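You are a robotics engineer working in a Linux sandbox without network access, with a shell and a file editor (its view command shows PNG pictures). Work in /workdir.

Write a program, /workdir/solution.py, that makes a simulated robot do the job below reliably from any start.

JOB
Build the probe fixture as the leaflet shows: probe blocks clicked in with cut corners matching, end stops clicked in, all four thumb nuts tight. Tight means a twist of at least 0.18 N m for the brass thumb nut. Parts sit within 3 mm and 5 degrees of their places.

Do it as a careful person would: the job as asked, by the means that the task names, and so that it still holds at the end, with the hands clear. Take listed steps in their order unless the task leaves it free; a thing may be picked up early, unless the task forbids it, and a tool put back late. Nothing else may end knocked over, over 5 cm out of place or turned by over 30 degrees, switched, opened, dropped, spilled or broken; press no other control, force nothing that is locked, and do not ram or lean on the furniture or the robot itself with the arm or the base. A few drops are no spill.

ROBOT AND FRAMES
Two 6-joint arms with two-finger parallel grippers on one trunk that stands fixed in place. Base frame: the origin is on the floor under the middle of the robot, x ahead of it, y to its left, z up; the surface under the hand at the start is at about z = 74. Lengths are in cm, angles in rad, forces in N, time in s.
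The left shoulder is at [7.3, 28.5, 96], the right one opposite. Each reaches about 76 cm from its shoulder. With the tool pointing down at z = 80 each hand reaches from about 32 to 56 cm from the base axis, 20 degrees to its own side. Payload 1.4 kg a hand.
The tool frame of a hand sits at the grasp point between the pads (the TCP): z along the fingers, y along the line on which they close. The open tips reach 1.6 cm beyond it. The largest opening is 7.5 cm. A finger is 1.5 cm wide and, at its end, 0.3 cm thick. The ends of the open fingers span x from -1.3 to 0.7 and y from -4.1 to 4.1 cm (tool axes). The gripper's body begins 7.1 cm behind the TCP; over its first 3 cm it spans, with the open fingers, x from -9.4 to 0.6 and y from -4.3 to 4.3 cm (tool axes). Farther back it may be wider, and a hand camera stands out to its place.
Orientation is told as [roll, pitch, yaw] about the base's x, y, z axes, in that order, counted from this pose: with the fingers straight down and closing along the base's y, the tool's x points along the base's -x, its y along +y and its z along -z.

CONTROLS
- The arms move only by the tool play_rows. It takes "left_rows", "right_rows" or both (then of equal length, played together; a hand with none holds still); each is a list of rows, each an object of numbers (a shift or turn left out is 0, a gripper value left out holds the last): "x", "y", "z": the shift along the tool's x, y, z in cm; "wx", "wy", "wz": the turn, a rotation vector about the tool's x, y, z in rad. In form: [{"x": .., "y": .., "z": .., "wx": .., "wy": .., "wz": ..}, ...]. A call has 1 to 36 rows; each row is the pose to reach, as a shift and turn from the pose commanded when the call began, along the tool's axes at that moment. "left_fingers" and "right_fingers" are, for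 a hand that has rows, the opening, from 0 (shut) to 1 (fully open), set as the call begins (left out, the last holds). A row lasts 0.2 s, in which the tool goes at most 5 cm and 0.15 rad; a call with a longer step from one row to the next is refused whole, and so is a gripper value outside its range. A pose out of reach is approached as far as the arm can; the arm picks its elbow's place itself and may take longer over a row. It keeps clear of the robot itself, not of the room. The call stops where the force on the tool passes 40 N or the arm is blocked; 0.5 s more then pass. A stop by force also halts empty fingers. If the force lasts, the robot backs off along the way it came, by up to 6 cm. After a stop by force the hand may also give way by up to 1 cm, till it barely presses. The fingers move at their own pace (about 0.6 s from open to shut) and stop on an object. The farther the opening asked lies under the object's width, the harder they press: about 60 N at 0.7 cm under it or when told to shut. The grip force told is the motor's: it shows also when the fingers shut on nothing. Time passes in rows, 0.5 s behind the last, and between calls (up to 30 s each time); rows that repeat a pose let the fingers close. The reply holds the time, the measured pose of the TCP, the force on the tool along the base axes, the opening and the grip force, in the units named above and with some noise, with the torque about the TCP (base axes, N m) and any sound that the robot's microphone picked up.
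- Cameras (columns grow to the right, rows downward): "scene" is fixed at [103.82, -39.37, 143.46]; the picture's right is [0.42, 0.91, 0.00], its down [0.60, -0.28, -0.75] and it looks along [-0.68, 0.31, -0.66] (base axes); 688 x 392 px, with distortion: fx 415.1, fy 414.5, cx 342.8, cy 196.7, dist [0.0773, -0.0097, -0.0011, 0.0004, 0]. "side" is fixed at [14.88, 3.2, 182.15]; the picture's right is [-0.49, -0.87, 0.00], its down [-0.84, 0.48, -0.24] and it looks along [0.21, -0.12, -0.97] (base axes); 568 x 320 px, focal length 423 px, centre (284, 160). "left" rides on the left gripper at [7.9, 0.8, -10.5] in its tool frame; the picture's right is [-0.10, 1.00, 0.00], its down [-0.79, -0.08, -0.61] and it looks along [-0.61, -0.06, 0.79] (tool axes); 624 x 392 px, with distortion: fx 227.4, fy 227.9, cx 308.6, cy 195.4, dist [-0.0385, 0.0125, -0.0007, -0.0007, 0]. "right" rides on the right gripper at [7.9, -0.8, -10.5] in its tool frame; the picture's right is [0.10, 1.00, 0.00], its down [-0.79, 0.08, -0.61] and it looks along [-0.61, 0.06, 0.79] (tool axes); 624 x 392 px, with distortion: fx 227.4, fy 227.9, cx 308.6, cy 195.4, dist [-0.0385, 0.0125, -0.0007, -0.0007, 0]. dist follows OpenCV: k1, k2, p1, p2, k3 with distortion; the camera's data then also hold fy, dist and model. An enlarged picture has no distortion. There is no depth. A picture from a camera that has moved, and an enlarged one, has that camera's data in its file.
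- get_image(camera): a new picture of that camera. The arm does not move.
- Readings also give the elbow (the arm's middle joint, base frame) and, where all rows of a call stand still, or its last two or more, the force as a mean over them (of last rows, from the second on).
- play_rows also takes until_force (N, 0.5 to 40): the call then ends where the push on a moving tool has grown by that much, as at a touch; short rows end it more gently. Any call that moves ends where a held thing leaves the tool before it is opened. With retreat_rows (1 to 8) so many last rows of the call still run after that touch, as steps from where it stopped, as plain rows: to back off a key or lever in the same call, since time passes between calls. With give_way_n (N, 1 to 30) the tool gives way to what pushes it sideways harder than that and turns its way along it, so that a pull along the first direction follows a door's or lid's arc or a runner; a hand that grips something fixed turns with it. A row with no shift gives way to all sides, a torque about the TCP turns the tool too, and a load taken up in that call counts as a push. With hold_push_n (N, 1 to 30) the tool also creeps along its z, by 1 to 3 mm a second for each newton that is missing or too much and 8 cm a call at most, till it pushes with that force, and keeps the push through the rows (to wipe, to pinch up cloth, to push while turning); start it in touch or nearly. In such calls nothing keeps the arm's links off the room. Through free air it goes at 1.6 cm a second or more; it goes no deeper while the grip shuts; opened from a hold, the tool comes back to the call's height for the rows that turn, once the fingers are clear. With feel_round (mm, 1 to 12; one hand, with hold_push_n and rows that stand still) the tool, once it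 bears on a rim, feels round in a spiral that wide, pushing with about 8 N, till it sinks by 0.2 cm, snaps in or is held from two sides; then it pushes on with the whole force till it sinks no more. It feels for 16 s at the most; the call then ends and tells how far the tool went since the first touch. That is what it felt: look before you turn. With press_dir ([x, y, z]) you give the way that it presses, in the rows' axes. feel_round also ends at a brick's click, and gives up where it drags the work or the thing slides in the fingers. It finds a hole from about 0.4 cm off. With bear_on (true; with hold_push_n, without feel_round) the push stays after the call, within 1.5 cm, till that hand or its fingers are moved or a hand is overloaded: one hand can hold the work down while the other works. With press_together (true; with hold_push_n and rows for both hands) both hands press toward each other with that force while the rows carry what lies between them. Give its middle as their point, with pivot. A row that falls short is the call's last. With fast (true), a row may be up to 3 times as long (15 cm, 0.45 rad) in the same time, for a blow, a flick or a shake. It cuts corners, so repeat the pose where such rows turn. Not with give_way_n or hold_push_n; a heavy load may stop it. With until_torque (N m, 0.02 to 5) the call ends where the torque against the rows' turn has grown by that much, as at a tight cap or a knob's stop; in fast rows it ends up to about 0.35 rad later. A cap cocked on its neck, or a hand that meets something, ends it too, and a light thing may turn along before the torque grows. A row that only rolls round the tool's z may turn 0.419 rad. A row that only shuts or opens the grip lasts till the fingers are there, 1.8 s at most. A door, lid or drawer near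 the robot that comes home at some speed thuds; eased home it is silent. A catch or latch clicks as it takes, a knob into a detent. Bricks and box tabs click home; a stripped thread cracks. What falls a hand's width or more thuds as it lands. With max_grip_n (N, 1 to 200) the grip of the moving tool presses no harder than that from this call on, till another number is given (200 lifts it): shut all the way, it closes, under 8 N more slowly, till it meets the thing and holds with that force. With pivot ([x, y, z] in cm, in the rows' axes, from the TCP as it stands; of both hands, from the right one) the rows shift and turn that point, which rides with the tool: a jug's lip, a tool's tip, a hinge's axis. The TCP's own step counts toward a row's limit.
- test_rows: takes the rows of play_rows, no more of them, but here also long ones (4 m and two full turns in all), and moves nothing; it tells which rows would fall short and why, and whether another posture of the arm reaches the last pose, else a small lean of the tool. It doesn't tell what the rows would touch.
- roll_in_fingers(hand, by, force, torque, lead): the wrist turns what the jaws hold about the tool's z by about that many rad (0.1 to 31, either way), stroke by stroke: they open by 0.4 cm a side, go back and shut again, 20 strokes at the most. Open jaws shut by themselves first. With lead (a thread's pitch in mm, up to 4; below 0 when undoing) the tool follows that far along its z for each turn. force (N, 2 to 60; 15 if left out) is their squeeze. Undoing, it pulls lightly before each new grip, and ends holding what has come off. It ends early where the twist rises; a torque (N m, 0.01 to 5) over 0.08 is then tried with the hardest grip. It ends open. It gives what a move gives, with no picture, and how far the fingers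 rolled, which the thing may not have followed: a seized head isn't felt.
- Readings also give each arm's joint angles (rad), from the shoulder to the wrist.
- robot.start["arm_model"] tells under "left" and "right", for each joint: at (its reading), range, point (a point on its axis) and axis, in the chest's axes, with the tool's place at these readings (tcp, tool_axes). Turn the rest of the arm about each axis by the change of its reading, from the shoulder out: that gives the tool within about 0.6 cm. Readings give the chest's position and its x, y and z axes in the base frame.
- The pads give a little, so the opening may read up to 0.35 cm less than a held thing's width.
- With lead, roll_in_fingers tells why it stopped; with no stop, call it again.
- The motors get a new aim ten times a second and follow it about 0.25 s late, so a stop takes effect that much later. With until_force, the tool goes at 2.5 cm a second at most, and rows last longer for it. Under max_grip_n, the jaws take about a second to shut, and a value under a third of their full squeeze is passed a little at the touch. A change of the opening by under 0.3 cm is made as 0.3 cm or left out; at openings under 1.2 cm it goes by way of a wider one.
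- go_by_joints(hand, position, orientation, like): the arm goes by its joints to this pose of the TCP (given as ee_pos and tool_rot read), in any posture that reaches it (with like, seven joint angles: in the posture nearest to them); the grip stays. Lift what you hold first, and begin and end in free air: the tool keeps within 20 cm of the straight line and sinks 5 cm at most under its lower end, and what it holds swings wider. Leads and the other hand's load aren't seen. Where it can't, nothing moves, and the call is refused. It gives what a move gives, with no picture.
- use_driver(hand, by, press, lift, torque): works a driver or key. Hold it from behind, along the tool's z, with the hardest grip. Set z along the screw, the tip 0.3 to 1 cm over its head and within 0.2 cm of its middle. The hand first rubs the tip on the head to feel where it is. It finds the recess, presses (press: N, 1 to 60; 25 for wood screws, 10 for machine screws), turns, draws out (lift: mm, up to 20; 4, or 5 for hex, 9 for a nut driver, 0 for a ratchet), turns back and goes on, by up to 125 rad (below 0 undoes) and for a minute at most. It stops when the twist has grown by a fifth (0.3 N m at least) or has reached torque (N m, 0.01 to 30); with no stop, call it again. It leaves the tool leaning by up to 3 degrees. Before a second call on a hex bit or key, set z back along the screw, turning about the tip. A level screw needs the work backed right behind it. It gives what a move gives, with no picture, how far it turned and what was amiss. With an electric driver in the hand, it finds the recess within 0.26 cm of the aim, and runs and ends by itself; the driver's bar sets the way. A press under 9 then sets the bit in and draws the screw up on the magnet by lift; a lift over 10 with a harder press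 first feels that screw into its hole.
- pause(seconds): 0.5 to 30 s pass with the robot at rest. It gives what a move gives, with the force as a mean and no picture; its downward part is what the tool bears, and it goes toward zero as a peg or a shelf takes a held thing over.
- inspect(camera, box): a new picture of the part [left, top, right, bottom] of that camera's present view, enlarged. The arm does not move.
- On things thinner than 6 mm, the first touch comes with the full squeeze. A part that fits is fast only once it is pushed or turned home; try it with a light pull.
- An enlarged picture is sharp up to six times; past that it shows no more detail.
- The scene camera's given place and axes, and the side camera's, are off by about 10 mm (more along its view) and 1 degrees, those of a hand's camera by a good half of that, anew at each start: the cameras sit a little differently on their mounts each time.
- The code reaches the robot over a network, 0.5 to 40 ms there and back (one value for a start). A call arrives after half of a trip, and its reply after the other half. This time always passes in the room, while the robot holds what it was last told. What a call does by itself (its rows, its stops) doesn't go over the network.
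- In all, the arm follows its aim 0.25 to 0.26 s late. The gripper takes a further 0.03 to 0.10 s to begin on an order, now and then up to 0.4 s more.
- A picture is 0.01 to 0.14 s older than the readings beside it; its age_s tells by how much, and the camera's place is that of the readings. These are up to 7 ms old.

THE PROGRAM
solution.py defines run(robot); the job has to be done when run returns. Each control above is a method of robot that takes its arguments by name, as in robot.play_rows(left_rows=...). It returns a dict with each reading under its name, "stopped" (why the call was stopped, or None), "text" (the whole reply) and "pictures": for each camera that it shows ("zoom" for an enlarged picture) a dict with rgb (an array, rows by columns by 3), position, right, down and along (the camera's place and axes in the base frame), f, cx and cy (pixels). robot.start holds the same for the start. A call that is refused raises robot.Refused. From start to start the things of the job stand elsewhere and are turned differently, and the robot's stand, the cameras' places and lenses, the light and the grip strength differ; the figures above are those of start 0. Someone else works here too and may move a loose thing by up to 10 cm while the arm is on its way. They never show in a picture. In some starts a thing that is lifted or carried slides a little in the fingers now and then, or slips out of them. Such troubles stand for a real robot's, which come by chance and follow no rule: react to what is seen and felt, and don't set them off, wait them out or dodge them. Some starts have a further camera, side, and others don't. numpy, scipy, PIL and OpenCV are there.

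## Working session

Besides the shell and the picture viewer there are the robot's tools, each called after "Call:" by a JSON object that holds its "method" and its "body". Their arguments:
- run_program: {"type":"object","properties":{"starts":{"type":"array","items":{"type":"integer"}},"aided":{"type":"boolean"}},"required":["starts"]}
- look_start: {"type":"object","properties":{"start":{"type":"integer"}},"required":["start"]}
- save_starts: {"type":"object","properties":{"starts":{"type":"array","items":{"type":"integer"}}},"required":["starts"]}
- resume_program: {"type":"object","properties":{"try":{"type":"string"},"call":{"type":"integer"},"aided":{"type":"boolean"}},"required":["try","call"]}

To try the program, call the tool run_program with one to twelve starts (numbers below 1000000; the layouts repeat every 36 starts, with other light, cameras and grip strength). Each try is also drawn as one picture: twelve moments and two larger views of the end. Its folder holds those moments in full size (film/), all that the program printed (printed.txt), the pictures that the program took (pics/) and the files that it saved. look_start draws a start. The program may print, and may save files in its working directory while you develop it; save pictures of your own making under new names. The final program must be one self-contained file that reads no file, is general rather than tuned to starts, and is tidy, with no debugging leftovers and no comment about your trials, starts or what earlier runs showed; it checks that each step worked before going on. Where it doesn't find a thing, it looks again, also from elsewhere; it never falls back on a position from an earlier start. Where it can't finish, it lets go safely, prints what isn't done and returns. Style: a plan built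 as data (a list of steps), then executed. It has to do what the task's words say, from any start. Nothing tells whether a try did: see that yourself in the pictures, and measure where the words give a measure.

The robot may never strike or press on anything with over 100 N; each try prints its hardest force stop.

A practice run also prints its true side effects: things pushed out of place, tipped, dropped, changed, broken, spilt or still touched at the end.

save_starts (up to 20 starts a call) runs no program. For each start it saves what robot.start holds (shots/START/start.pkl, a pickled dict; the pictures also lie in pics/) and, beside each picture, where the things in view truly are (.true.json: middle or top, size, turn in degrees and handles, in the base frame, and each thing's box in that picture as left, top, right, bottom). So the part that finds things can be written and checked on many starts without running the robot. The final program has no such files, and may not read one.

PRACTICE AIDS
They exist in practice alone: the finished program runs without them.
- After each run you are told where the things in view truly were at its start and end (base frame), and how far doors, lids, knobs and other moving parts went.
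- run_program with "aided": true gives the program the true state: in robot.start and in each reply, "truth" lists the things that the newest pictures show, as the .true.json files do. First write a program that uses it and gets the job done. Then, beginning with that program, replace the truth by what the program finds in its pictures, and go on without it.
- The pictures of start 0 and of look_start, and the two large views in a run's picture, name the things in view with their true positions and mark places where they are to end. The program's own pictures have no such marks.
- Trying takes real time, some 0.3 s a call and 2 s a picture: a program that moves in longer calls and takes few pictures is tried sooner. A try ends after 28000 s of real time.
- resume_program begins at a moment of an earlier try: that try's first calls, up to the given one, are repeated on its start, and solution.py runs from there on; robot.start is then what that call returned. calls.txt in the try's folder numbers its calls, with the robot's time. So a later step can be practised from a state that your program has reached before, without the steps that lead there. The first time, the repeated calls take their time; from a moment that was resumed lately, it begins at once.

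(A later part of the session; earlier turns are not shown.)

```bash
cd /workdir && cat src/j_skills.py
```

```text
# ---------------------------------------------------------------- taking, carrying and fitting parts

PECKS = 0.13 * np.array([(0, 0), (0, 0), (1, 0), (-1, 0), (0, 1), (0, -1), (1.3, 1.3), (-1.3, -1.3), (1.3, -1.3), (-1.3, 1.3),
                         (2.3, 0), (-2.3, 0), (0, 2.3), (0, -2.3)])
THREAD_PITCH, THREAD_LENGTH = 0.125, 0.8
TIGHT_TWIST = 0.28      # N m, with a margin over what the job asks for


def squeezed(kind, hand):
    """A part's pose in the tool's frame once the pads have lined it up."""
    middle, across = apply(hand, kind.middle), hand[1, :3]
    face = unit(across * [1, 1, 0]) if kind.round and abs(across[2]) < 0.7 else np.round(across / np.abs(across).max() * 0.5001)
    R = turn_between(hand[:3, :3] @ face, [0, 1, 0]) @ hand[:3, :3]
    return pose(R, middle * [1, 0, 1] - R @ kind.middle)


def slide_prior(arm):
    """Information on a held part's pose, in its own axes.

    Its distance from the camera hardly shows, so a small part may only slide across the line of sight and downward.
    """
    across, down = unit(np.cross(apply(arm.hand, arm.held.kind.middle) - arm.model.eye[:3, 3], [0, 1, 0])), arm.tool[2, :3] * [1, 0, 1]
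    ways = np.eye(3)[::2] if arm.held.kind is PLATES else unit(across + 3 * (across @ down) * down)[None]
    spread, R = np.diag(np.square([0.03, 0.03, 0.03, 0.005, 0.03, 0.005])), np.kron(np.eye(2), arm.hand[:3, :3])
    spread[:3, :3] += 0.3 ** 2 * ways.T @ ways
    return R.T @ np.linalg.inv(spread) @ R


def check_hold(cell, arm):
    """Makes sure that the arm still has its part, and sees if it has slid.  False if the picture leaves a doubt."""
    part, kind = arm.held, arm.held.kind
    part.T = arm.tool @ arm.hand
    if arm.width < 0.5:
        arm.held = None
        cell.lose(part)
    middle, pic = part.middle, None
    if kind is not PLATES:
        pic = arm.look_at(middle)
        if arm.grip_view and displacement(arm.grip_view, pic, [apply(arm.grip_view.T @ inv(pic.T), solid) for solid in part.placed()]) < 0.08:
            return True
    seen = cell.see(arm, part, slide_prior(arm), 0.8, pic)
    if norm(part.middle - middle) >= kind.blur:
        log("SLID", six(inv(arm.tool) @ part.T @ inv(arm.hand)) * [10, 10, 10, 57, 57, 57])
        arm.hand, pic = inv(arm.tool) @ part.T, pic and arm.look_at(part.middle)
    part.T, arm.grip_view = arm.tool @ arm.hand, pic
    return seen


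def grasp(cell, part, move):
    """Closes the fingers on a part."""
    arm, kind = move.arm, part.kind
    log("pick", part.name, arm.name, f"cost {move.cost:.1f} open {move.opening:.1f} lean {math.degrees(math.acos(-(move.start @ move.hold)[2, 2])):.0f}", "rest", None if move.rest is None else six(move.rest), "askew" * move.askew)
    cell.mishaps.append((arm, move.start @ move.hold))
    cell.go(arm, above(move.start @ move.hold, HOVER), move.opening)
    cell.sight(arm)
    part.T, part.sure = move.start, False
    if not cell.see(arm, part, prior_of(part.T, 0.5, 0.12, 0.01, 0.04), 1.2):
        if kind is PLATES:
            cell.lose(part)
        raise Trouble(f"the {part.name} doesn't lie as it did")
    if norm(part.middle - apply(move.start, kind.middle)) > 1.2:
        raise Trouble(f"the {part.name} has been moved")
    T = part.T @ move.hold
    arm.follow(arm.line(above(T, 3.0)), 0.6)
    for height in (2.0, 1.0, 0.0, 0.0, 0.0):
        miss = arm.step_to(above(T, height))
        if not height and (norm(miss * [1, 1, 0.6]) < 0.12 or miss[2] > 0.7):
            break
    log("down", miss * 10)
    if norm(miss) > 0.5:
        raise Trouble(f"the fingers didn't get down round the {part.name}")
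    hand = inv(arm.tool) @ part.T
    arm.grip(0, max_grip_n=15 if move.askew else kind.grip)
    log("gripped", arm.width, move.width, arm.miss(T) * 10)
    if not (arm.width > 0.8 if move.askew else -0.3 < arm.width - move.width < 0.12):
        arm.grip(move.opening)
        raise Trouble(f"the fingers didn't close on the {part.name} properly")
    hand[:3, 3] = (hand[:3, 3] + (inv(arm.tool) @ part.T)[:3, 3]) / 2
    arm.held, arm.hand, arm.grip_view = part, hand if move.askew else squeezed(kind, hand), None
    cell.forget_views()
    cell.hints = [part.middle]


def pick(cell, part, move):
    grasp(cell, part, move)
    move.arm.rise(HOVER, 0.4)
    if not move.askew and not check_hold(cell, move.arm):
        raise Trouble(f"the {part.name} doesn't sit in the fingers as it should")
    cell.mishaps.pop()


def let_go(arm, room):
    """Opens the fingers by so much and lifts the hand clear."""
    arm.held.T, arm.held = arm.tool @ arm.hand, None
    arm.grip(arm.width + room)
    arm.rise(HOVER + 0.5, 0.5)


def put_down(cell, arm, rest):
    """Rests the part on the table."""
    part, kind = arm.held, arm.held.kind
    cell.go(arm, above(rest @ inv(arm.hand), HOVER))
    cell.sight(arm)
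    if arm.width < 0.5:
        check_hold(cell, arm)
    arm.follow(arm.line(shift(z=0.9) @ rest @ inv(arm.hand)), 0.5)
    arm.step_to(shift(z=-0.25) @ rest @ inv(arm.hand))
    arm.push(0.5)
    let_go(arm, WIDE)
    settled = levelled(rest, resting_side(rest)[0])
    part.T, part.sure = rested(kind, settled[:3, :3], part.middle * [1, 1, 0]), False


def set_aside(cell, arm):
    """Rests the part wherever and however that is easiest."""
    kind = arm.held.kind
    sides = [np.eye(3)] + [R(k * math.pi / 2) for R in (rot_x, rot_y) for k in (1, -1) if kind is not PLATES]
    turns = np.array(ALL_ROUND) @ np.array(sides + [(arm.tool @ arm.hand)[:3, :3]])[:, None]
    rests = rested(kind, turns[:, None], cell.free_spots(arm.held)[:, None])
    tools = rests @ inv(arm.hand)
    costs = rest_costs(arm, tools, cell.others(arm.held)) + 20 * ramp(clearance([], tools, 2.0), 0.2, -1.0) + 2 * (np.arange(len(turns)) > 0)[:, None, None]
    if not np.isfinite(costs).any():
        raise Trouble(f"there is no place to put the {kind.name} down")
    put_down(cell, arm, rests[np.unravel_index(costs.argmin(), costs.shape)])


def set_down_here(cell, arm):
    """Lowers the part as far as there is room and lets go of it."""
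    part, tools = arm.held, pose(p=-np.arange(0, 40, 0.25)[:, None] * UP) @ arm.tool
    free = (clearance(cell.others(part), tools[1:], 2.0, arm.load) > -0.1) & (arm.slack(arm.joints(tools[1:])) > 0.01)
    arm.follow(arm.line(tools[np.cumprod(free).sum()]), 0.35)
    let_go(arm, WIDE)
    part.sure = False


def fetch(cell, kind, goal, sweep):
    """Brings a loose part of a kind into a hand, held so that it can go to the goal.  Returns the arm."""
    def shun(arm, tools):
        blind = cell.trunk.hides(part.middle, (shift(z=HOVER) @ tools @ arm.model.eye)[..., :3, 3], 0.8)
        return 6 * blind + sum(3 * bump(tools[..., :3, 3], T[:3, 3], 1.5)
                               * ramp(np.einsum("...ij,ij", tools[..., :3, :3], T[:3, :3]), 2.6, 3)
                               for who, T in cell.mishaps if who is arm)

    def turn(part):
        away = norm((part.middle - goal[:3, 3])[:2])
        return away > 3, part.failures, not part.sure, away

    for part in sorted(cell.loose(kind), key=turn):
        part.failures += 1
        for _ in range(7):
            cell.examine(part)
            move = plan_move(cell.arms, part, kind.copies(goal)[:24], sweep, cell.things,
                             [] if kind is PLATES else cell.free_spots(part), shun)
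            if not np.isfinite(move.cost):
                log("no grasp", part.name, part.middle)
                break
            pick(cell, part, move)
            if move.rest is None:
                return move.arm
            put_down(cell, move.arm, move.rest)
    raise Trouble(f"no way was found to take the {kind.name} to its place")


def choose_goal(cell, arm, goal):
    """The best of the poses that leave the held part as it is at the goal, and the room to open the fingers there."""
    kind = arm.held.kind
    goals = kind.copies(goal)
    tools = goals @ inv(arm.hand)
    gaps = np.array([clearance(cell.others(arm.held), tools, round(arm.width + more, 1), cap=0.4) for more in (0.0, NARROW, WIDE)])
    costs = reach_costs(arm, tools, cell.others(arm.held), 0.015) + 10 * ramp(gaps[1], 0.4, -0.6) + 0.2 * np.nan_to_num(np.abs(arm.joints(tools) - arm.q).max(-1))
    best = costs.argmin()
    log("goal", round(costs[best], 1), gaps[:, best], f"lean {math.degrees(math.acos(-tools[best, 2, 2])):.0f} slack {arm.slack(arm.joints(tools[best])):.2f}")
    if not np.isfinite(costs[best]) or gaps[0, best] < -0.25:
        raise Trouble(f"the {kind.name} can't be fitted the way it is held")
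    return goals[best], WIDE if gaps[2, best] > 0.3 else NARROW if gaps[1, best] > 0.05 else 0.45


def offset(arm, goal):
    """The held part's shift from the goal."""
    return (arm.tool @ arm.hand)[:3, 3] - goal[:3, 3]


def touch_down(cell, arm, goal, mouth, nudge, force):
    """Lines the held part up just over the mouth of its place, so high above the goal, and lowers it onto that."""
    def over(height):
        return shift(*nudge, mouth + height) @ goal @ inv(arm.hand)

    arm.follow(arm.line(over(1.6)), 0.5)
    arm.relax()
    arm.step_to(over(1.0), arm.hand[:3, 3])
    cell.sight(arm)
    check_hold(cell, arm)
    for _ in range(3):
        if norm(arm.step_to(over(0.45), arm.hand[:3, 3])[:2]) < 0.12:
            break
    log("above", six(inv(goal) @ arm.tool @ arm.hand)[3:] * 57, offset(arm, goal) * 10)
    arm.step_to(over(-0.35), arm.hand[:3, 3])
    arm.push(force)
    log("touched", nudge * 10, offset(arm, goal) * 10)


def carry(cell, arm, goal, mouth):
    """Takes the held part to high over the goal and looks at both."""
    cell.go(arm, shift(z=max(HOVER, mouth + 1.8)) @ goal @ inv(arm.hand))
    cell.sight(arm)
    if not check_hold(cell, arm):
        raise Trouble(f"the {arm.held.name} doesn't sit in the fingers as it should")


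def enter(cell, arm, goal, mouth):
    """Feeds the held part into the mouth of its socket, trying all round.  Returns whether it went in."""
    for nudge in PECKS:
        touch_down(cell, arm, goal, mouth, nudge, 3.5)
        if mouth - 0.2 < offset(arm, goal)[2] < mouth:
            arm.push(8, 8, 3.5)
            log("shoved", offset(arm, goal) * 10)
        if arm.latched or offset(arm, goal)[2] < mouth - 0.22:
            return True
        arm.push(0)
    return False


def feed(arm, goal, nudge):
    """Lowers the held part in short steps, so that it presses little, as far as it goes.  Returns its height then."""
    before, height = np.inf, offset(arm, goal)[2]
    while height > 0.15 and before - height > 0.2:
        arm.step_to(shift(*nudge, max(height - 0.8, -0.15)) @ goal @ inv(arm.hand), arm.hand[:3, 3])
        before, height = height, offset(arm, goal)[2]
        log("lowered", offset(arm, goal) * 10)
    return height


def holds_fast(arm):
    """Whether what the fingers hold resists a light pull."""
    start = arm.tool
    arm.rise(0.9, 0.3)
    risen = arm.tool[2, 3] - start[2, 3]
    log("pull", round(risen, 2))
    if risen < 0.3:
        arm.push(0)
    return risen < 0.3


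def confirm(cell, arm, part, goal, upward, needed=1):
    """Takes a part that has been let go as fitted once so many looks, each from another side, show it at the goal."""
    point, ways = apply(goal, part.kind.middle), []
    while needed:
        if len(ways) == 4:
            part.sure = False
            raise Trouble(f"the {part.name} doesn't sit in its place")
        part.T = goal
        if ways:
            arm = cell.look_from(point, part, (0.55, 0.95), lambda way: 3 * np.min([norm(way - w) for w in ways], 0).clip(0, 0.7))
        else:
            cell.sight(arm)
        ways.append(unit(arm.camera[:3, 3] - point))
        found = cell.see(arm, part, prior_of(goal, 0.3, 0.25, 0.03, 0.05), 0.6)
        away = part.T[:3, 3] - goal[:3, 3]
        needed -= bool(found and norm(away[:2]) < 0.4 and abs(away[2]) < upward and tilt_of(inv(goal) @ part.T) < 5 * DEG)
    part.fixed, cell.hints = True, []


def press(arm):
    """Pushes the held part down harder and harder till it clicks."""
    for force in (10, 17, 23, 28, 33, 38):
        if not arm.latched:
            arm.push(force, force, 3.5)
            log("press", force, arm.tool[:3, 3], arm.force)
    for ease in (1.5, 0.5):
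        arm.push(ease)


def click_in(cell, kind, goal):
    """Sets a block or an end stop into its socket and presses it home."""
    arm = fetch(cell, kind, goal, 0)
    part, mouth = arm.held, 0.6
    goal, room = choose_goal(cell, arm, goal)
    carry(cell, arm, goal, mouth)
    arm.latched = False
    if not enter(cell, arm, goal, mouth):
        part.refusals += 1
        part.keyed = part.refusals % 2 == 0     # its cut corners are looked at again; the next time it is just turned round
        if part.keyed:
            arm.hand, arm.grip_view = arm.hand @ pose(rot_z(math.pi)), None
        raise Trouble(f"the {kind.name} doesn't go into its socket")
    for tries_left in (2, 1, 0):
        press(arm)
        if not arm.latched and not tries_left:
            arm.latched = holds_fast(arm)
            if not arm.latched:
                raise Trouble(f"the {kind.name} didn't click in")
        let_go(arm, room)
        if arm.latched:
            break
        part.T = shift(z=0.15) @ goal
        move = plan_press(cell.arms, part, cell.others(part))
        arm, room = move.arm, move.opening - move.width
        arm.latched = False
        grasp(cell, part, move)
    confirm(cell, arm, part, goal, 0.35)
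    part.T, part.marks = goal, [(BLOCK[1], kind.colour, {})] * (kind in BLOCKS)


def slip_over(cell, kind, goal):
    """Lowers a spring over its post, or the plate over all four."""
    fall = 1.5 * (kind is SPRINGS)      # a spring slides down the last of its post by itself
    arm = fetch(cell, kind, shift(z=fall) @ goal, 0)
    goal, room = choose_goal(cell, arm, shift(z=fall) @ goal)
    part, mouth = arm.held, POST_TOP - goal[2, 3]
    carry(cell, arm, goal, mouth)
    for nudge in PECKS:
        touch_down(cell, arm, goal, mouth, nudge, 1.0 + kind.weight)
        if feed(arm, goal, nudge) < max(mouth - 1.2, 0.35):
            break
        arm.push(0)
    else:
        raise Trouble(f"the {kind.name} doesn't go over the posts")
    arm.push(kind.weight)
    let_go(arm, room)
    if kind is SPRINGS:
        confirm(cell, arm, part, shift(z=-fall) @ goal, 0.5, 2)
        part.T = shift(z=-fall) @ goal
    else:
        confirm(cell, arm, part, goal, 0.3)


def widest_arc(cell, arm, nut, holds, place):
    """The hold that lets the arm turn a nut the farthest in one stroke, and the nut's poses along that stroke."""
    poses = pose(rot_z(-np.arange(48) * 7.5 * DEG), place)
    tools = poses @ holds[:, None]
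    good = (arm.slack(arm.joints(tools)) > 0.08) & (arm.slack(arm.joints(shift(z=HOVER) @ tools)) > 0.02)
    if good.any():
        good[good] = clearance(cell.others(nut), tools[good], 3.8, cap=0.5) > 0.3
    runs = np.cumprod([np.roll(good, -k, 1) for k in range(36)], 0).sum(0)
    worth = runs * (1 - 0.8 * np.arccos(np.clip(-tools[..., 2, 2], -1, 1)) ** 2)
    k, first = np.unravel_index(worth.argmax(), worth.shape)
    return holds[k], poses[(first + np.arange(runs[k, first])) % len(poses)]


def progress(arm, way):
    """The index of the posture of a way that the arm is nearest to."""
    return int(norm(way - arm.q).argmin())


def on_post(nut, goal):
    return norm((nut.T - goal)[:2, 3]) < 0.5 and nut.T[2, 2] > 0.98 and goal[2, 3] - 0.5 < nut.T[2, 3] < POST_TOP + 0.4


def start_nut(cell, goal):
    """Sets a nut on its post and turns it till the thread has caught.  Returns the nut."""
    arm = fetch(cell, NUTS, goal, 5)
    nut, mouth = arm.held, THREAD_LENGTH + 0.1
    poses = shift(z=-THREAD_LENGTH) @ widest_arc(cell, arm, nut, inv(arm.hand)[None], goal[:3, 3] + THREAD_LENGTH * UP)[1]
    log("arc", len(poses))
    if len(poses) < 5:
        raise Trouble("the nut can't be turned the way it is held")
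    poses = poses[max(len(poses) - 20, 0) // 2:][:20]
    carry(cell, arm, poses[0], mouth)
    for nudge in PECKS:
        touch_down(cell, arm, poses[0], mouth, nudge, 2.5)
        height = offset(arm, goal)[2]
        arm.follow(arm.joints(shift(z=height) @ poses @ inv(arm.hand)), push=2.5)
        log("first stroke", offset(arm, goal) * 10)
        arm.push(0)
        if holds_fast(arm):
            let_go(arm, NARROW + 0.5)
            nut.T, nut.sure = shift(z=THREAD_LENGTH - 0.05) @ goal, True
            return nut
        arm.follow(arm.joints(shift(z=mouth + 0.8) @ poses[::-1] @ inv(arm.hand)))
    raise Trouble("the nut doesn't catch on its thread")


def run_down(cell, nut, goal):
    """Turns a nut that sits on its thread, stroke by stroke, till the twist shows that it is tight."""
    holds = Holds.of(NUTS)
    holds = holds.tools[np.abs(holds.pitches) < 50 * DEG, 0]
    options = [(arm, *widest_arc(cell, arm, nut, holds, goal[:3, 3])) for arm in cell.arms]
    arm, hold, poses = max(options, key=lambda option: len(option[2]) * (1.4 if option[0] in cell.out else 1))
    if len(poses) < 6:
        raise Trouble("the nut can't be reached for turning")
    log("run down", arm.name, len(poses), f"lean {math.degrees(math.acos(-hold[2, 2])):.0f}")
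    opening, advance = 3.8, THREAD_PITCH * (len(poses) - 1) / len(PITCHES)
    cell.go(arm, shift(z=HOVER) @ poses[0] @ hold, opening)
    cell.sight(arm)
    if not cell.see(arm, nut, prior_of(nut.T, 0.1, 0.3, 0.03, 0.01), 0.6) or not on_post(nut, goal):
        nut.sure = False
        raise Trouble("the nut is not on its post")
    height, stops = np.clip(nut.T[2, 3] - goal[2, 3], 0, THREAD_LENGTH), 0
    arm.follow(arm.line(shift(z=height) @ poses[0] @ hold), 0.5)
    for _ in range(int((height + 0.35) / advance) + 4):
        start, way = shift(z=height) @ poses[0] @ hold, arm.joints(shift(z=height) @ poses @ hold)
        if progress(arm, way):
            arm.follow(way[progress(arm, way)::-1], 2.0, fast=True)
        arm.relax()
        for _ in range(2):
            if norm(arm.miss(start) * [1, 1, 0.5]) > 0.12:
                arm.step_to(start)
        arm.grip(0, max_grip_n=NUTS.grip)
        if arm.width < 2.0:
            nut.sure = False
            raise Trouble("the nut is not on its post")
        arm.push(0)
        stopped = arm.follow(way, until_torque=TIGHT_TWIST)
        log("stroke", round(height, 2), stopped and stopped[:50], progress(arm, way), arm.miss(shift(z=height) @ poses[progress(arm, way)] @ hold) * 10)
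        stops = stops + 1 if stopped and "torque" in stopped else 0
        arm.grip(opening)
        if stops > 1 and progress(arm, way) < 6:
            arm.rise(HOVER)
            confirm(cell, arm, nut, goal, 0.4)
            return
        height = max(height - advance * progress(arm, way) / (len(way) - 1), 0)
    raise Trouble("the nut doesn't get tight")


def screw_on(cell, kind, goal):
    """Starts a nut on its post, unless one is there already, and tightens it."""
    for nut in [nut for nut in cell.parts(kind) if on_post(nut, goal)]:
        cell.examine(nut)
    nut = next((nut for nut in cell.parts(kind) if on_post(nut, goal)), None) or start_nut(cell, goal)
    run_down(cell, nut, goal)
    nut.T = goal
```

```bash
cd /workdir && cat src/h_cell.py src/b_shapes.py
```

```text
# ---------------------------------------------------------------- the cell: both arms and all that is known

CLUTTER = 3.3   # the height of loose parts
TABLE = np.stack(np.meshgrid(np.arange(-23, 28, 2.0), np.arange(-63, 54, 2.0), [1.0]), -1).reshape(-1, 3)
FINE_TABLE = np.stack(np.meshgrid(np.arange(-24, 29, 0.4), np.arange(-64, 54, 0.4), [0.0]), -1)[:, :, 0]
TILE = np.array([0.6, 0.37])    # half the size of a survey picture, in focal lengths


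def bump(points, middle, spread):
    return np.exp(-0.5 * (norm(points[..., :2] - np.asarray(middle)[:2]) / spread) ** 2)


class Cell:
    def __init__(self, robot):
        self.rng = np.random.default_rng(0)
        pics = [Picture(straightened(data), camera_pose(data)) for data in robot.start["pictures"].values()]
        board = spot(pics, "board", TABLE_HEIGHT + BOARD_TOP, BOARD_PATTERN, (48, 4), (18, 18), SMALL_TURNS[3:-3])
        from_base = inv(shift(z=TABLE_HEIGHT) @ board)
        self.arms = [Arm(robot, name, from_base) for name in ("left", "right")]
        self.out = list(self.arms)
        self.base = Thing("base", BASE, np.eye(4), marks=BASE_MARKS, fixed=True)
        self.leaflet = Thing("leaflet", [box(8, 50, 0, 31, (4, 0))], pose(rot_y(LEAFLET_LEAN), (11.5, 0, 0)), False)
        self.clutter = Thing("clutter", [box(60, 130, 0, CLUTTER)], np.eye(4), False)
        self.trunk = Thing("trunk", [box(34, 89, 70, 86.5)], from_base, False)
        self.things = [self.base, self.leaflet, self.trunk,
                       Thing("surroundings", [box(20, 140, 0, 16, (40, 0)), box(90, 10, 0, 80, (0, -72))], np.eye(4), False)]
        self.forget_views()
        self.hints, self.mishaps = [], []

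    def forget_views(self):
        self.wides, self.views, self.seen = [], [], np.zeros(len(TABLE))

    def parts(self, kind):
        return [thing for thing in self.things if isinstance(thing, Part) and thing.kind is kind]

    def missing(self, kinds):
        return [kind for kind in kinds if len(self.parts(kind)) < kind.count]

    def others(self, part):
        return [thing for thing in self.things if thing is not part]

    def named(self, name):
        return next((thing for thing in self.things if thing.name == name), None)

    # ---- moving about

    def bring_out(self, arm):
        for other in [other for other in self.out if other is not arm]:
            self.park(other)
        self.out = [arm]

    def go(self, arm, T, opening=None):
        """Takes an arm over the loose parts to a pose, with the other arm out of its way."""
        self.bring_out(arm)
        arm.correction = np.eye(4)
        way = route(arm, self.others(arm.held) + [self.clutter], T, round(min(opening or arm.width, MAX_OPENING), 1), arm.load)
        if arm.follow(way, 1.0 if arm.held is None else 0.75, opening=opening):
            raise Trouble(f"the {arm.name} arm was stopped on its way")
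        if not norm((inv(arm.read) @ arm.aim)[:3, 3]) < 0.7:
            log("RESYNC", six(inv(arm.read) @ arm.aim))
        arm.relax()

    def go_to_best(self, options):
        """Takes an open hand to the best pose that it can get to.  The options hold a worth, an arm and a pose."""
        for option in sorted(options, key=lambda option: -option[0]):
            try:
                self.go(option[1], option[2], MAX_OPENING)
                return option
            except Trouble:
                continue
        raise Trouble("there is no place to look from")

    def park(self, arm):
        T = arm.model.mount @ pose(tool_turn(-arm.side * 0.45, 0.2), (28, -arm.side * 12, 100 - arm.root[2, 3]))
        arm.correction = np.eye(4)
        arm.follow(route(arm, self.things + [self.clutter], T, round(arm.width, 1)))
        arm.relax()
        self.out.remove(arm)

    def free_spots(self, part):
        """A few places on the table, at several distances from the arms, where a part can be rested."""
        points = TABLE * [1, 1, 0.3]
        room = np.min([thing.distance(points) - (0 if thing.name in GROUNDS or isinstance(thing, Part) else 9)
                       for thing in self.others(part)] + [points[:, 0] + 24], 0) - norm(part.kind.corners[:, :2]).max()
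        away = np.array([norm((points - arm.model.mount[:3, 3])[:, :2]) for arm in self.arms])
        costs = np.array([np.abs(away[k] - far) for k in (0, 1) for far in (32, 44)] + [np.abs(away.max(0) - far) for far in (36, 46)])
        costs = costs + 0.05 * norm(points - part.middle) + 2 * np.maximum(6 - room, 0) + np.where(room > 2, 0, np.inf)
        return np.unique(points[costs.argmin(1)[np.isfinite(costs.min(1))]] * [1, 1, 0], axis=0)

    # ---- knowing where the arm and the parts are

    def calibrate(self, arm):
        """Lets an arm learn its camera's place from its fingers, and its joints' errors from the board."""
        self.bring_out(arm)
        self.wides += calibrate(arm, self.things + [self.clutter], self.rng, 8)[:4]
        for turn in (0.0, 0.5, -0.5, 1.0):
            with contextlib.suppress(Trouble):
                self.go(arm, arm.model.mount @ pose(tool_turn(turn), (36, -arm.side * 8, 86 - arm.root[2, 3])))
            for opening in (MAX_OPENING, 2.4):
                arm.grip(opening, 2)
                sight_fingers(arm)
            arm.grip(MAX_OPENING)
            if len(arm.model.fingers) >= 2:
                return
        raise Trouble(f"the {arm.name} fingers could not be seen")

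    def sight(self, arm):
        """Corrects the arm's pose by the fixed things that its camera shows.  Returns the picture."""
        pic = arm.look()
        if arm.held:
            arm.held.T = arm.tool @ arm.hand
        marked = [thing for thing in self.things if thing.fixed and thing.marks]
        locate(arm, pic, marked, self.things)
        pics_out([pic], "sight", [apply(t.T, m[0]) for t in marked for m in t.marks])
        arm.correction = pic.T @ inv(arm.model.tool(arm.q) @ arm.model.eye)
        if arm.held:
            arm.held.T = arm.tool @ arm.hand
        return pic

    def see(self, arm, part, prior, reach, pic=None):
        """Refits a part's pose, within `reach` of where it is taken to be, in a picture.  False if it isn't there."""
        before = part.T
        if part.kind is PLATES:
            pic = arm.look()
            T, fit = refit(part, [pic], self.things, prior, reach / 2)
            found, fill = fit.matched > 0.55 and fit.count > 60, 1
        else:
            pic = pic or arm.look_at(part.middle)
            T, fit, fill = track(part.kind, pic, part.T, self.others(part), prior, reach)
            needed = (0.4, 0.2 * (part.kind is not SPRINGS)) if part is arm.held else (0.5, 0.2 if part.kind is SPRINGS else 0.3)
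            found = fill > needed[0] and fit.matched >= needed[1]
        log("see", part.name, six(inv(before) @ T) * [10, 10, 10, 57, 57, 57], f"m {fit.matched:.2f} n {fit.count} fill {fill:.2f}")
        pics_out([pic], f"see {fit.matched:.2f} {fill:.2f}", [apply(T, s) for s in part.solids])
        if found:
            part.T = T
        return found

    def look_from(self, point, part, steepness, merit):
        """Takes a camera to a free place, near a point, whose direction has the best merit.  Returns the arm."""
        options, probes = [], point + box(1.6, 1.6, -0.5, -0.5)[:4]
        for arm in self.arms:
            tools, q = viewpoints(arm, self.things + [self.clutter], point, 16, 25, self.rng, 1.5, lean=0.6, steepness=steepness)
            if len(tools):
                eyes = (tools @ arm.model.eye)[:, :3, 3]
                hidden = np.any([[thing.hides(probe, eyes) for probe in probes] for thing in self.others(part) if thing.solid], 0)
                worth = merit(unit(eyes - point)) - 3 * hidden.mean(0) - 3 * self.trunk.hides(point, eyes, 0.8) \
                    - 0.25 * np.abs(q - arm.q).max(-1) - (arm not in self.out)
                options += [(worth[k], arm, tools[k]) for k in np.argsort(-worth)[:3]]
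        arm = self.go_to_best(options)[1]
        self.sight(arm)
        return arm

    def close_look(self, kinds, point, part=None):
        """Looks at a point from two sides.  Returns the part that is there, if there is one of these kinds."""
        pics, ways = [], [UP]
        for steepness in ((0.7, 0.95), (0.55, 0.9)):
            arm = self.look_from(point, part, steepness, lambda way: 3 * np.minimum(norm(way - ways[-1]), 0.5 * len(ways)))
            pics.append(arm.look_at(point, 9))
            ways.append(unit(arm.camera[:3, 3] - point))
        return self.newcomer(identify(kinds, pics, point, self.others(part), 0.36), part)

    def newcomer(self, found, sought=None):
        """A part that has been found, unless it is a known one other than the one sought."""
        known = [thing for thing in self.others(sought) if isinstance(thing, Part) and thing.kind is not PLATES]
        return found if found and all(norm(found.middle - other.middle) > 1.2 for other in known) else None

    def examine(self, part):
        """Makes sure of how a loose part lies, and of a block's cut corners."""
        if part.kind is PLATES:
            return
        if not part.sure:
            found = self.close_look(next(kinds for kinds in LOOKS if part.kind in kinds), part.middle, part)
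            if not found or found.kind is not part.kind:
                self.lose(part, found)
            if part.keyed:
                found.T = min((found.T, found.T @ pose(rot_z(math.pi))), key=lambda T: -T[:3, 0] @ part.T[:3, 0])
            part.T, part.sure = found.T, True
        if part.kind in BLOCKS and not part.keyed:
            self.read_key(part)

    def read_key(self, part):
        """Turns a block's pose so that its x points to the cut corners."""
        tray, evidence, ways = self.named("tray"), 0.0, [UP]
        pocket = apply(inv(tray.T), part.T[:3, 3]) if tray else np.zeros(3)
        if min(norm(pocket - [8.25, y, 0.8]) for y in TRAY_COLUMNS) < 0.6:
            evidence = part.T[:3, 0] @ tray.T[:3, 0]
        upright = part.T[2, 2] > 0.7
        while abs(evidence) < 0.55 and len(ways) < 5:
            def merit(way):
                local = way @ part.T[:3, :3]
                return 2 * np.abs(local[:, 0] * local[:, 1]) - 6 * np.abs(local[:, 2] - 0.3 * upright) \
                    + np.min([norm(way - w) for w in ways], 0)

            arm = self.look_from(part.middle, part, (0.3, 0.75 if upright else 1), merit)
            ways.append(unit(arm.camera[:3, 3] - part.middle))
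            more = key_evidence(part, arm.look_at(part.middle), self.others(part))
            if more is None:
                self.lose(part)
            evidence += more
            log("key", part.name, ways[-1] @ part.T[:3, :3], round(evidence, 2))
        part.T, part.keyed = part.T @ pose(rot_z(math.pi * (evidence < 0))), True
        log("keyed", part.name, round(yaw_of(part.T) / DEG), part.T[2, :3])

    # ---- searching the table

    def in_view(self, cameras, aims):
        """Which places of the table pictures around these aims would show from these camera poses."""
        c, aims = apply(inv(cameras), TABLE), (inv(cameras) @ np.r_[aims, 1])[..., None, :3]
        xy = c[..., :2] / np.maximum(c[..., 2:], 1.0)
        middle = np.maximum(aims[..., :2] / aims[..., 2:], [-9, TILE[1] - 0.84])
        way = cameras[..., None, :3, 3] - TABLE
        shown = (np.abs(xy - middle) < TILE * 0.88).all(-1) & (xy[..., 1] < -0.13) & (unit(way)[..., 2] > 0.62) & (norm(way) < 44)
        for k, thing in itertools.product(np.ndindex(cameras.shape[:-2]), (self.leaflet, self.trunk)):
            if thing.solid:
                shown[k][shown[k]] = ~thing.hides(cameras[k][:3, 3], TABLE[shown[k]], 1.0)
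        return shown

    def scan(self, likely):
        """Takes a wide and a near view of as many likely places of the table, not seen so far, as it can."""
        wanted, options = likely * 0.3 ** self.seen * ((TABLE[:, 0] < 14) | (np.abs(TABLE[:, 1]) > 18)), []
        for aim in TABLE[self.rng.choice(len(TABLE), 8, p=wanted ** 2 / (wanted ** 2).sum())]:
            for arm in (arm for arm in self.arms if aim[1] * arm.side < 12):
                tools, q = viewpoints(arm, self.things + [self.clutter], aim, 27, 36, self.rng, band=(-0.55, -0.4))
                if len(tools):
                    effort = 5 + np.abs(q[:50] - arm.q).max(-1) + 4 * (arm not in self.out)
                    worth = self.in_view(tools[:50] @ arm.model.eye, aim) @ wanted / effort
                    options.append((worth.max(), arm, tools[worth.argmax()], aim))
        if not options:
            return
        _, arm, _, aim = self.go_to_best(options)
        self.wides.append(self.sight(arm))
        self.seen += self.in_view(arm.camera, aim)
        c = apply(inv(arm.camera), aim)
        self.views.append(arm.look(apply(arm.camera, 30 * box(*2 * TILE, 1, 1, c[:2] / c[2])), 0))
        pics_out(self.views[-1:], "scan")

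    def find_flat(self, thing, height, pattern, middle, span, yaws):
        """Adds a thing that lies flat on the table, if the wide views show it."""
        thing.T = spot(self.wides, "dark", height, pattern, middle, span, yaws)
        thing.T, fit = refit(thing, self.wides, self.things + [thing], prior_of(thing.T, 1.0, 0.005, 0.0003, 0.1), 0.5)
        if fit.matched > 0.5 and fit.count > 150:
            self.things.append(thing)

    def likeliest(self, kinds):
        """The place where the near views best show these kinds' colours with nothing known to account for it."""
        grid = FINE_TABLE + 1.2 * UP
        for thing in (thing for thing in self.things if thing.name in GROUNDS):
            corner = thing.solids[0].max(0)
            over = (np.abs(apply(inv(thing.T), FINE_TABLE)[..., :2]) < corner[:2]).all(-1)
            grid[over, 2] = np.maximum(grid[over, 2], thing.T[2, 3] + corner[2] + 1.2)
        total, count = np.zeros((2,) + grid.shape[:2], np.float32)
        for pic in self.views:
            uv, grow = pic.project(grid), 0.35 * pic.f / pic.T[2, 3]
            value = np.max([pic.channel(kind.colour.replace("wire", "distant wire")) * (1 - decoys(pic, kind, self.things, grow))
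                            for kind in kinds], 0) * (1 - pic.explained)
            seen = pic.inside(uv, 4) & (sample(pic.hidden, uv) == 0) & (pic.depth(grid) > 4) & ~self.trunk.hides(pic.T[:3, 3], grid)
            total, count = total + sample(value, uv) * seen, count + seen
        near = np.min([norm((grid - arm.model.mount[:3, 3])[..., :2]) for arm in self.arms], 0) < 74
        heat = near * cv2.blur(total, (5, 5)) / (cv2.blur(count, (5, 5)) + 0.3)
        log("heat", kinds[0].name, round(float(heat.max()), 2), grid[np.unravel_index(heat.argmax(), heat.shape)])
        return grid[np.unravel_index(heat.argmax(), heat.shape)] if heat.max() > 0.3 else None

    def gather(self):
        """Adds the things that the views show and that aren't known yet."""
        if not self.named("tray"):
            self.find_flat(Thing("tray", TRAY, marks=TRAY_MARKS, fixed=True), TRAY_TOP, TRAY_PATTERN, (0, -28), (12, 12), SMALL_TURNS)
        if self.missing([PLATES]):
            self.find_flat(Part(PLATES.name, PLATE, marks=PLATE_MARKS, kind=PLATES), PLATE_TOP, PLATE_PATTERN,
                           (-2, 32), (20, 20), np.arange(0, 180, 5) * DEG)
        for kinds in LOOKS:
            for _ in range(14):
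                point = self.likeliest(kinds) if self.missing(kinds) else None
                if point is None:
                    break
                pics = [pic for pic in self.views if pic.inside(pic.project(point), 2 * pic.f / pic.T[2, 3])
                        and not sample(pic.hidden, pic.project(point[None]))[0] and not self.trunk.hides(pic.T[:3, 3], point, 0.8)]
                pics = [pic.closeup(point, 8) for pic in sorted(pics, key=lambda pic: norm(pic.T[:3, 3] - point))[:2]]
                part = self.newcomer(pics and identify(kinds, pics, point, self.things, 0.5))
                with contextlib.suppress(Trouble):
                    part = part or self.close_look(kinds, point)
                if part:
                    self.things.append(part)
                for pic in self.views:
                    pic.paint([point + box(1.6, 1.6, -0.6, 0.6)] + (part.placed() if part else []), 0.35 * pic.f / pic.T[2, 3], pic.explained)

    def search(self, kinds, scans):
        """Looks over the table, first around the hints, till no part of these kinds is missing."""
        x, y = TABLE[:, 0], TABLE[:, 1]
        likely = 0.05 + ((y > -54) & (y < 16)) * any(kind is not PLATES for kind in kinds) \
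            + 0.7 * ((y > 20) & (y < 44) & (np.abs(x) < 14)) * (PLATES in kinds) + sum(6 * bump(TABLE, hint, 6) for hint in self.hints)
        for _ in range(scans):
            if not self.missing(kinds):
                self.hints = []
                return
            self.scan(likely)
            if self.leaflet.solid:
                self.gather()

    def survey(self):
        """Calibrates both arms, then finds the leaflet's stand, the tray and all the parts."""
        left, right = self.arms
        self.calibrate(left)
        right.model.told_mount = left.model.mount @ inv(left.root) @ right.root
        right.model.learn()
        self.calibrate(right)
        boards = [arm.root @ inv(arm.model.mount) for arm in self.arms]
        place = np.mean([T[:3, 3] for T in boards + 2 * [inv(self.trunk.T)]], 0)
        self.trunk.T, self.trunk.solid = inv(pose(rot_z(np.mean([yaw_of(T) for T in boards])), place)), True
        kinds = BLOCKS + [SPRINGS, NUTS, STOPS, PLATES]
        self.search(kinds, 8)
        self.leaflet.solids, self.leaflet.T, self.leaflet.solid = [LEAFLET], find_leaflet(self.wides), True
        log("leaflet", self.leaflet.T[:3, 3], yaw_of(self.leaflet.T) / DEG)
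        self.gather()
        self.search(kinds, 14)

    def lose(self, part, found=None):
        """Gives up what is known of a part, so that it is sought again."""
        self.things = self.others(part) + [found] * (found is not None)
        self.hints.append(part.middle)
        self.forget_views()
        raise Trouble(f"the {part.name} is not where it was")

    def loose(self, kind):
        """The parts of a kind that are still to be fitted; sought if one is lost or no known one promises to be taken."""
        if all(part.fixed or part.failures > 2 for part in self.parts(kind)):
            self.search([kind], 16)
        elif self.hints:
            self.search([kind], 3)
        parts = [part for part in self.parts(kind) if not part.fixed]
        if not parts:
            raise Trouble(f"no {kind.name} was found")
        return parts


# ---------------------------------------------------------------- shapes of the kit and the gripper

TABLE_HEIGHT = 74.0
BOARD_TOP, SOCKET_TOP, POST_TOP = 1.8, 2.65, 5.9
BOARD = box(16.0, 23.0, BOARD_TOP - 0.6, BOARD_TOP)
DOTS = [(-3.3, -4.9), (-3.3, 4.9), (3.3, -4.9), (3.3, 4.9)]
SOCKETS = [(-3.3, -1.95), (-3.3, 1.95), (3.3, -1.95), (3.3, 1.95)]
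POSTS = [(5.8, 9.2), (5.8, -9.2), (-5.8, 9.2), (-5.8, -9.2)]
BASE = ([box(16.0, 23.0, 0, BOARD_TOP)] + [keyed(2.55, 3.35, 0.62, BOARD_TOP, SOCKET_TOP, at) for at in SOCKETS]
        + [cylinder(0.4, BOARD_TOP, POST_TOP, at) for at in POSTS])

TRAY_TOP = 0.7
TRAY_COLUMNS = (-8.25, -2.75, 2.75, 8.25)
TRAY = ([box(22.6, 22.6, 0, TRAY_TOP)] + [box(2.9, 3.7, TRAY_TOP, 1.4, (8.25, y)) for y in TRAY_COLUMNS]
        + [box(2.4, 1.6, TRAY_TOP, 1.4, (2.5, y)) for y in TRAY_COLUMNS]
        + [cylinder(0.33, TRAY_TOP, 1.5, (x, y)) for x in (-8.25, -3.0) for y in TRAY_COLUMNS])

LEAFLET_LEAN = 30 * DEG
LEAFLET = box(1.0, 42.6, 0, 30.3, (0.2, 0))

PLATE_TOP = 0.6
POCKETS = [(3.3, 5.25), (3.3, -5.25), (-3.3, 5.25), (-3.3, -5.25)]
PLATE = ([box(14.6, 21.4, 0, PLATE_TOP), box(1.35, 6.9, PLATE_TOP, 2.6)]
         + [box(2.06, 1.38, PLATE_TOP, 1.3, at) for at in POCKETS])

BLOCK = [keyed(2.04, 2.86, 0.48, 0, 0.75), box(2.6, 3.4, 0.75, 1.9), box(1.8, 3.1, 1.9, 3.0)]
SPRING = [cylinder(0.7, 0, 2.6)]
NUT = [cylinder(0.8, 0, 0.95), cylinder(1.28, 0.95, 2.0)]
STOP = [box(1.6, 0.9, 0, 0.7), box(2.1, 1.3, 0.7, 2.0)]

# A finger's sections from its end back: z, rear x, front x, thickness.
FINGER = np.array([[1.6, -0.8, 0.7, 0.28], [-1.0, -3.5, 0.65, 0.79], [-4.2, -7.5, 0.65, 2.15],
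                   [-4.7, -9.55, 0.65, 2.25], [-7.1, -9.55, 0.65, 2.25]])
# The rim of a finger's end as its own camera sees it, from the outer face round to the rear edge.
FINGER_RIM = np.array([[0.62, 1.1, -1.7], [0.62, 0.79, -1.0], [0.68, 0.28, 1.6], [0.7, 0.0, 1.6],
                       [-0.58, 0.0, 1.6], [-1.6, 0.0, 0.5]])


def finger_solid(width, side, sections):
    return np.array([[x, side * (width / 2 + t), z] for z, rear, front, thick in sections
                     for x in (rear, front) for t in (0, thick)])


def gripper_solids(width):
    """Convex pieces of the gripper in the tool's frame."""
    fingers = [finger_solid(width, side, FINGER[i:i + 2]) for side in (-1, 1) for i in range(len(FINGER) - 1)]
    return fingers + [box(10.4, max(8.8, width + 4.6), -9.0, -5.9, (-4.4, 0))]


@functools.lru_cache(maxsize=64)
def gripper_points(width):
    """Balls (places and radii, in the tool's frame) that stand for the gripper, its camera and the wrist."""
    balls = []
    for z in (1.6, 1.3, 1.0, 0.65, 0.3, -0.1, -0.6, -1.2, -1.9, -2.7, -3.7, -4.8, -6.0):
        rear, front, thick = (np.interp(-z, -FINGER[:, 0], column) for column in FINGER[:, 1:].T)
        radius = 0.0 if z > 0.5 else thick / 2
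        xs = np.linspace(rear + radius, front - radius, int((front - rear) / max(0.35, 0.8 * thick)) + 2)
        balls += [(x, side * (width / 2 + t), z, radius) for x in xs for side in (-1, 1)
                  for t in {radius, thick - radius}]
    balls += [(x, y, -7.4, 1.5) for x in np.linspace(-8.4, -0.5, 5) for y in np.linspace(-3.4, 3.4, 5)]
    balls += [(-4.4, 0, z, radius) for z, radius in ((-11, 3.4), (-14, 3.6), (-17, 4.2), (-20.5, 4.4), (-24, 4.4))]
    balls += [(8.7, y, -11.4, 1.9) for y in (-0.8, 0.8)] + [(x, 0, -12.8, 1.9) for x in (0.5, 3.0, 5.5)]
    balls = np.array(balls)
    return balls[:, :3], balls[:, 3] + 0.05 * np.maximum(0.5 - balls[:, 2], 0)
```

```bash
cd /workdir && grep -n -E "SNAP|STEP|TROUBLE" runs/041_start121/log.txt | cut -c1-160 | head -60; cat lg; cat pv.py | head -40; cat exp/r1.py; cat exp/res.py
```

```text
67:[90 125s] SNAP 0 call 90
93:[128 200s] SNAP 1 call 128
130:[195 295s] SNAP 2 call 195
172:[271 400s] SNAP 3 call 271
197:[310 448s] SNAP 4 call 310
277:[464 627s] SNAP 5 call 464
283:[474 643s] TROUBLE put a spring on the far right post - the spring is not where it was
347:[597 797s] SNAP 6 call 597
376:[640 850s] SNAP 7 call 640
429:[741 981s] SNAP 8 call 741
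436:[747 991s] TROUBLE lay the floating plate on the springs - the floating plate is not where it was
570:[928 1190s] TROUBLE lay the floating plate on the springs - the floating plate doesn't go over the posts
703:[1107 1385s] TROUBLE lay the floating plate on the springs - the floating plate doesn't go over the posts
835:[1284 1578s] TROUBLE lay the floating plate on the springs - the floating plate doesn't go over the posts
968:[1462 1774s] TROUBLE lay the floating plate on the springs - the floating plate doesn't go over the posts
1101:[1641 1968s] TROUBLE lay the floating plate on the springs - the floating plate doesn't go over the posts
1222:[1803 2144s] SNAP 9 call 1803
1284:[2041 2556s] SNAP 10 call 2041
1331:[2243 2926s] SNAP 11 call 2243
1373:[2390 3222s] SNAP 12 call 2390
1411:[2519 3495s] SNAP 13 call 2519
1433:[2553 3540s] SNAP 14 call 2553
1464:[2605 3600s] SNAP 15 call 2605
1487:[2643 3643s] SNAP 16 call 2643
1510:[2681 3685s] SNAP 17 call 2681
#!/bin/bash
# lg run_start from to [exclude]
awk -v a=${2:-0} -v b=${3:-99999} '{n=$1; gsub(/\[/,"",n); if (n+0>=a && n+0<=b) print}' runs/$1/log.txt | grep -vE "${4:-marks|SNAP|CPU|lifted|heat|fingers (left|right)}" | sed -E 's/ +/ /g; s/\[ /\[/g; s/ \]/\]/g; s/ probe block//; s/^\[([0-9]+) [0-9]+s\]/\1/' | cut -c1-${W:-150}
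#!/usr/bin/env python3
"""pv.py height cols run:call,call... : tiles chosen v*.jpg"""
import sys,glob,os,cv2,numpy as np
H,cols=int(sys.argv[1]),int(sys.argv[2]);ims=[]
for a in sys.argv[3:]:
    d,cs=a.split(':')
    for c in cs.split(','):
        lo,hi=(map(int,c.split('-')) if '-' in c else (int(c),int(c)))
        ims+=[cv2.imread(f) for f in sorted(glob.glob(f'/workdir/runs/{d}/v*.jpg')) if lo<=int(os.path.basename(f)[1:5])<=hi]
if os.path.exists('/workdir/tmp/a.png'):os.remove('/workdir/tmp/a.png')
ims=[cv2.resize(i,(int(i.shape[1]*H/i.shape[0]),H),interpolation=cv2.INTER_AREA if H<i.shape[0] else cv2.INTER_CUBIC) for i in ims[:40]]
W=H*cols;rows=[];x=W
for i in ims:
    if x+i.shape[1]>W:rows.append(np.zeros((H,W,3),np.uint8));x=0
    rows[-1][:,x:x+i.shape[1]]=i;x+=i.shape[1]
cv2.imwrite('/workdir/tmp/a.png',np.vstack(rows))

SNAP='037_start84/snap_2.pkl'
FROM=2
STOP_AT=4
ATTEMPTS=1

def run(robot):
    robot = dev(robot)
    try:
        cell = restore(robot, SNAP)
        if 'prepare' in globals(): prepare(cell)
        for k in range(FROM, len(PLAN)):
            trouble = carry_out(cell, PLAN[k])
            if trouble: print('gave up', PLAN[k].task, trouble); break
            log('DONE', PLAN[k].task); checkpoint(cell, k + 1)
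        withdraw(cell)
    except SystemExit0: pass
    except Exception: print(traceback.format_exc()[-1200:]); log(traceback.format_exc())
```

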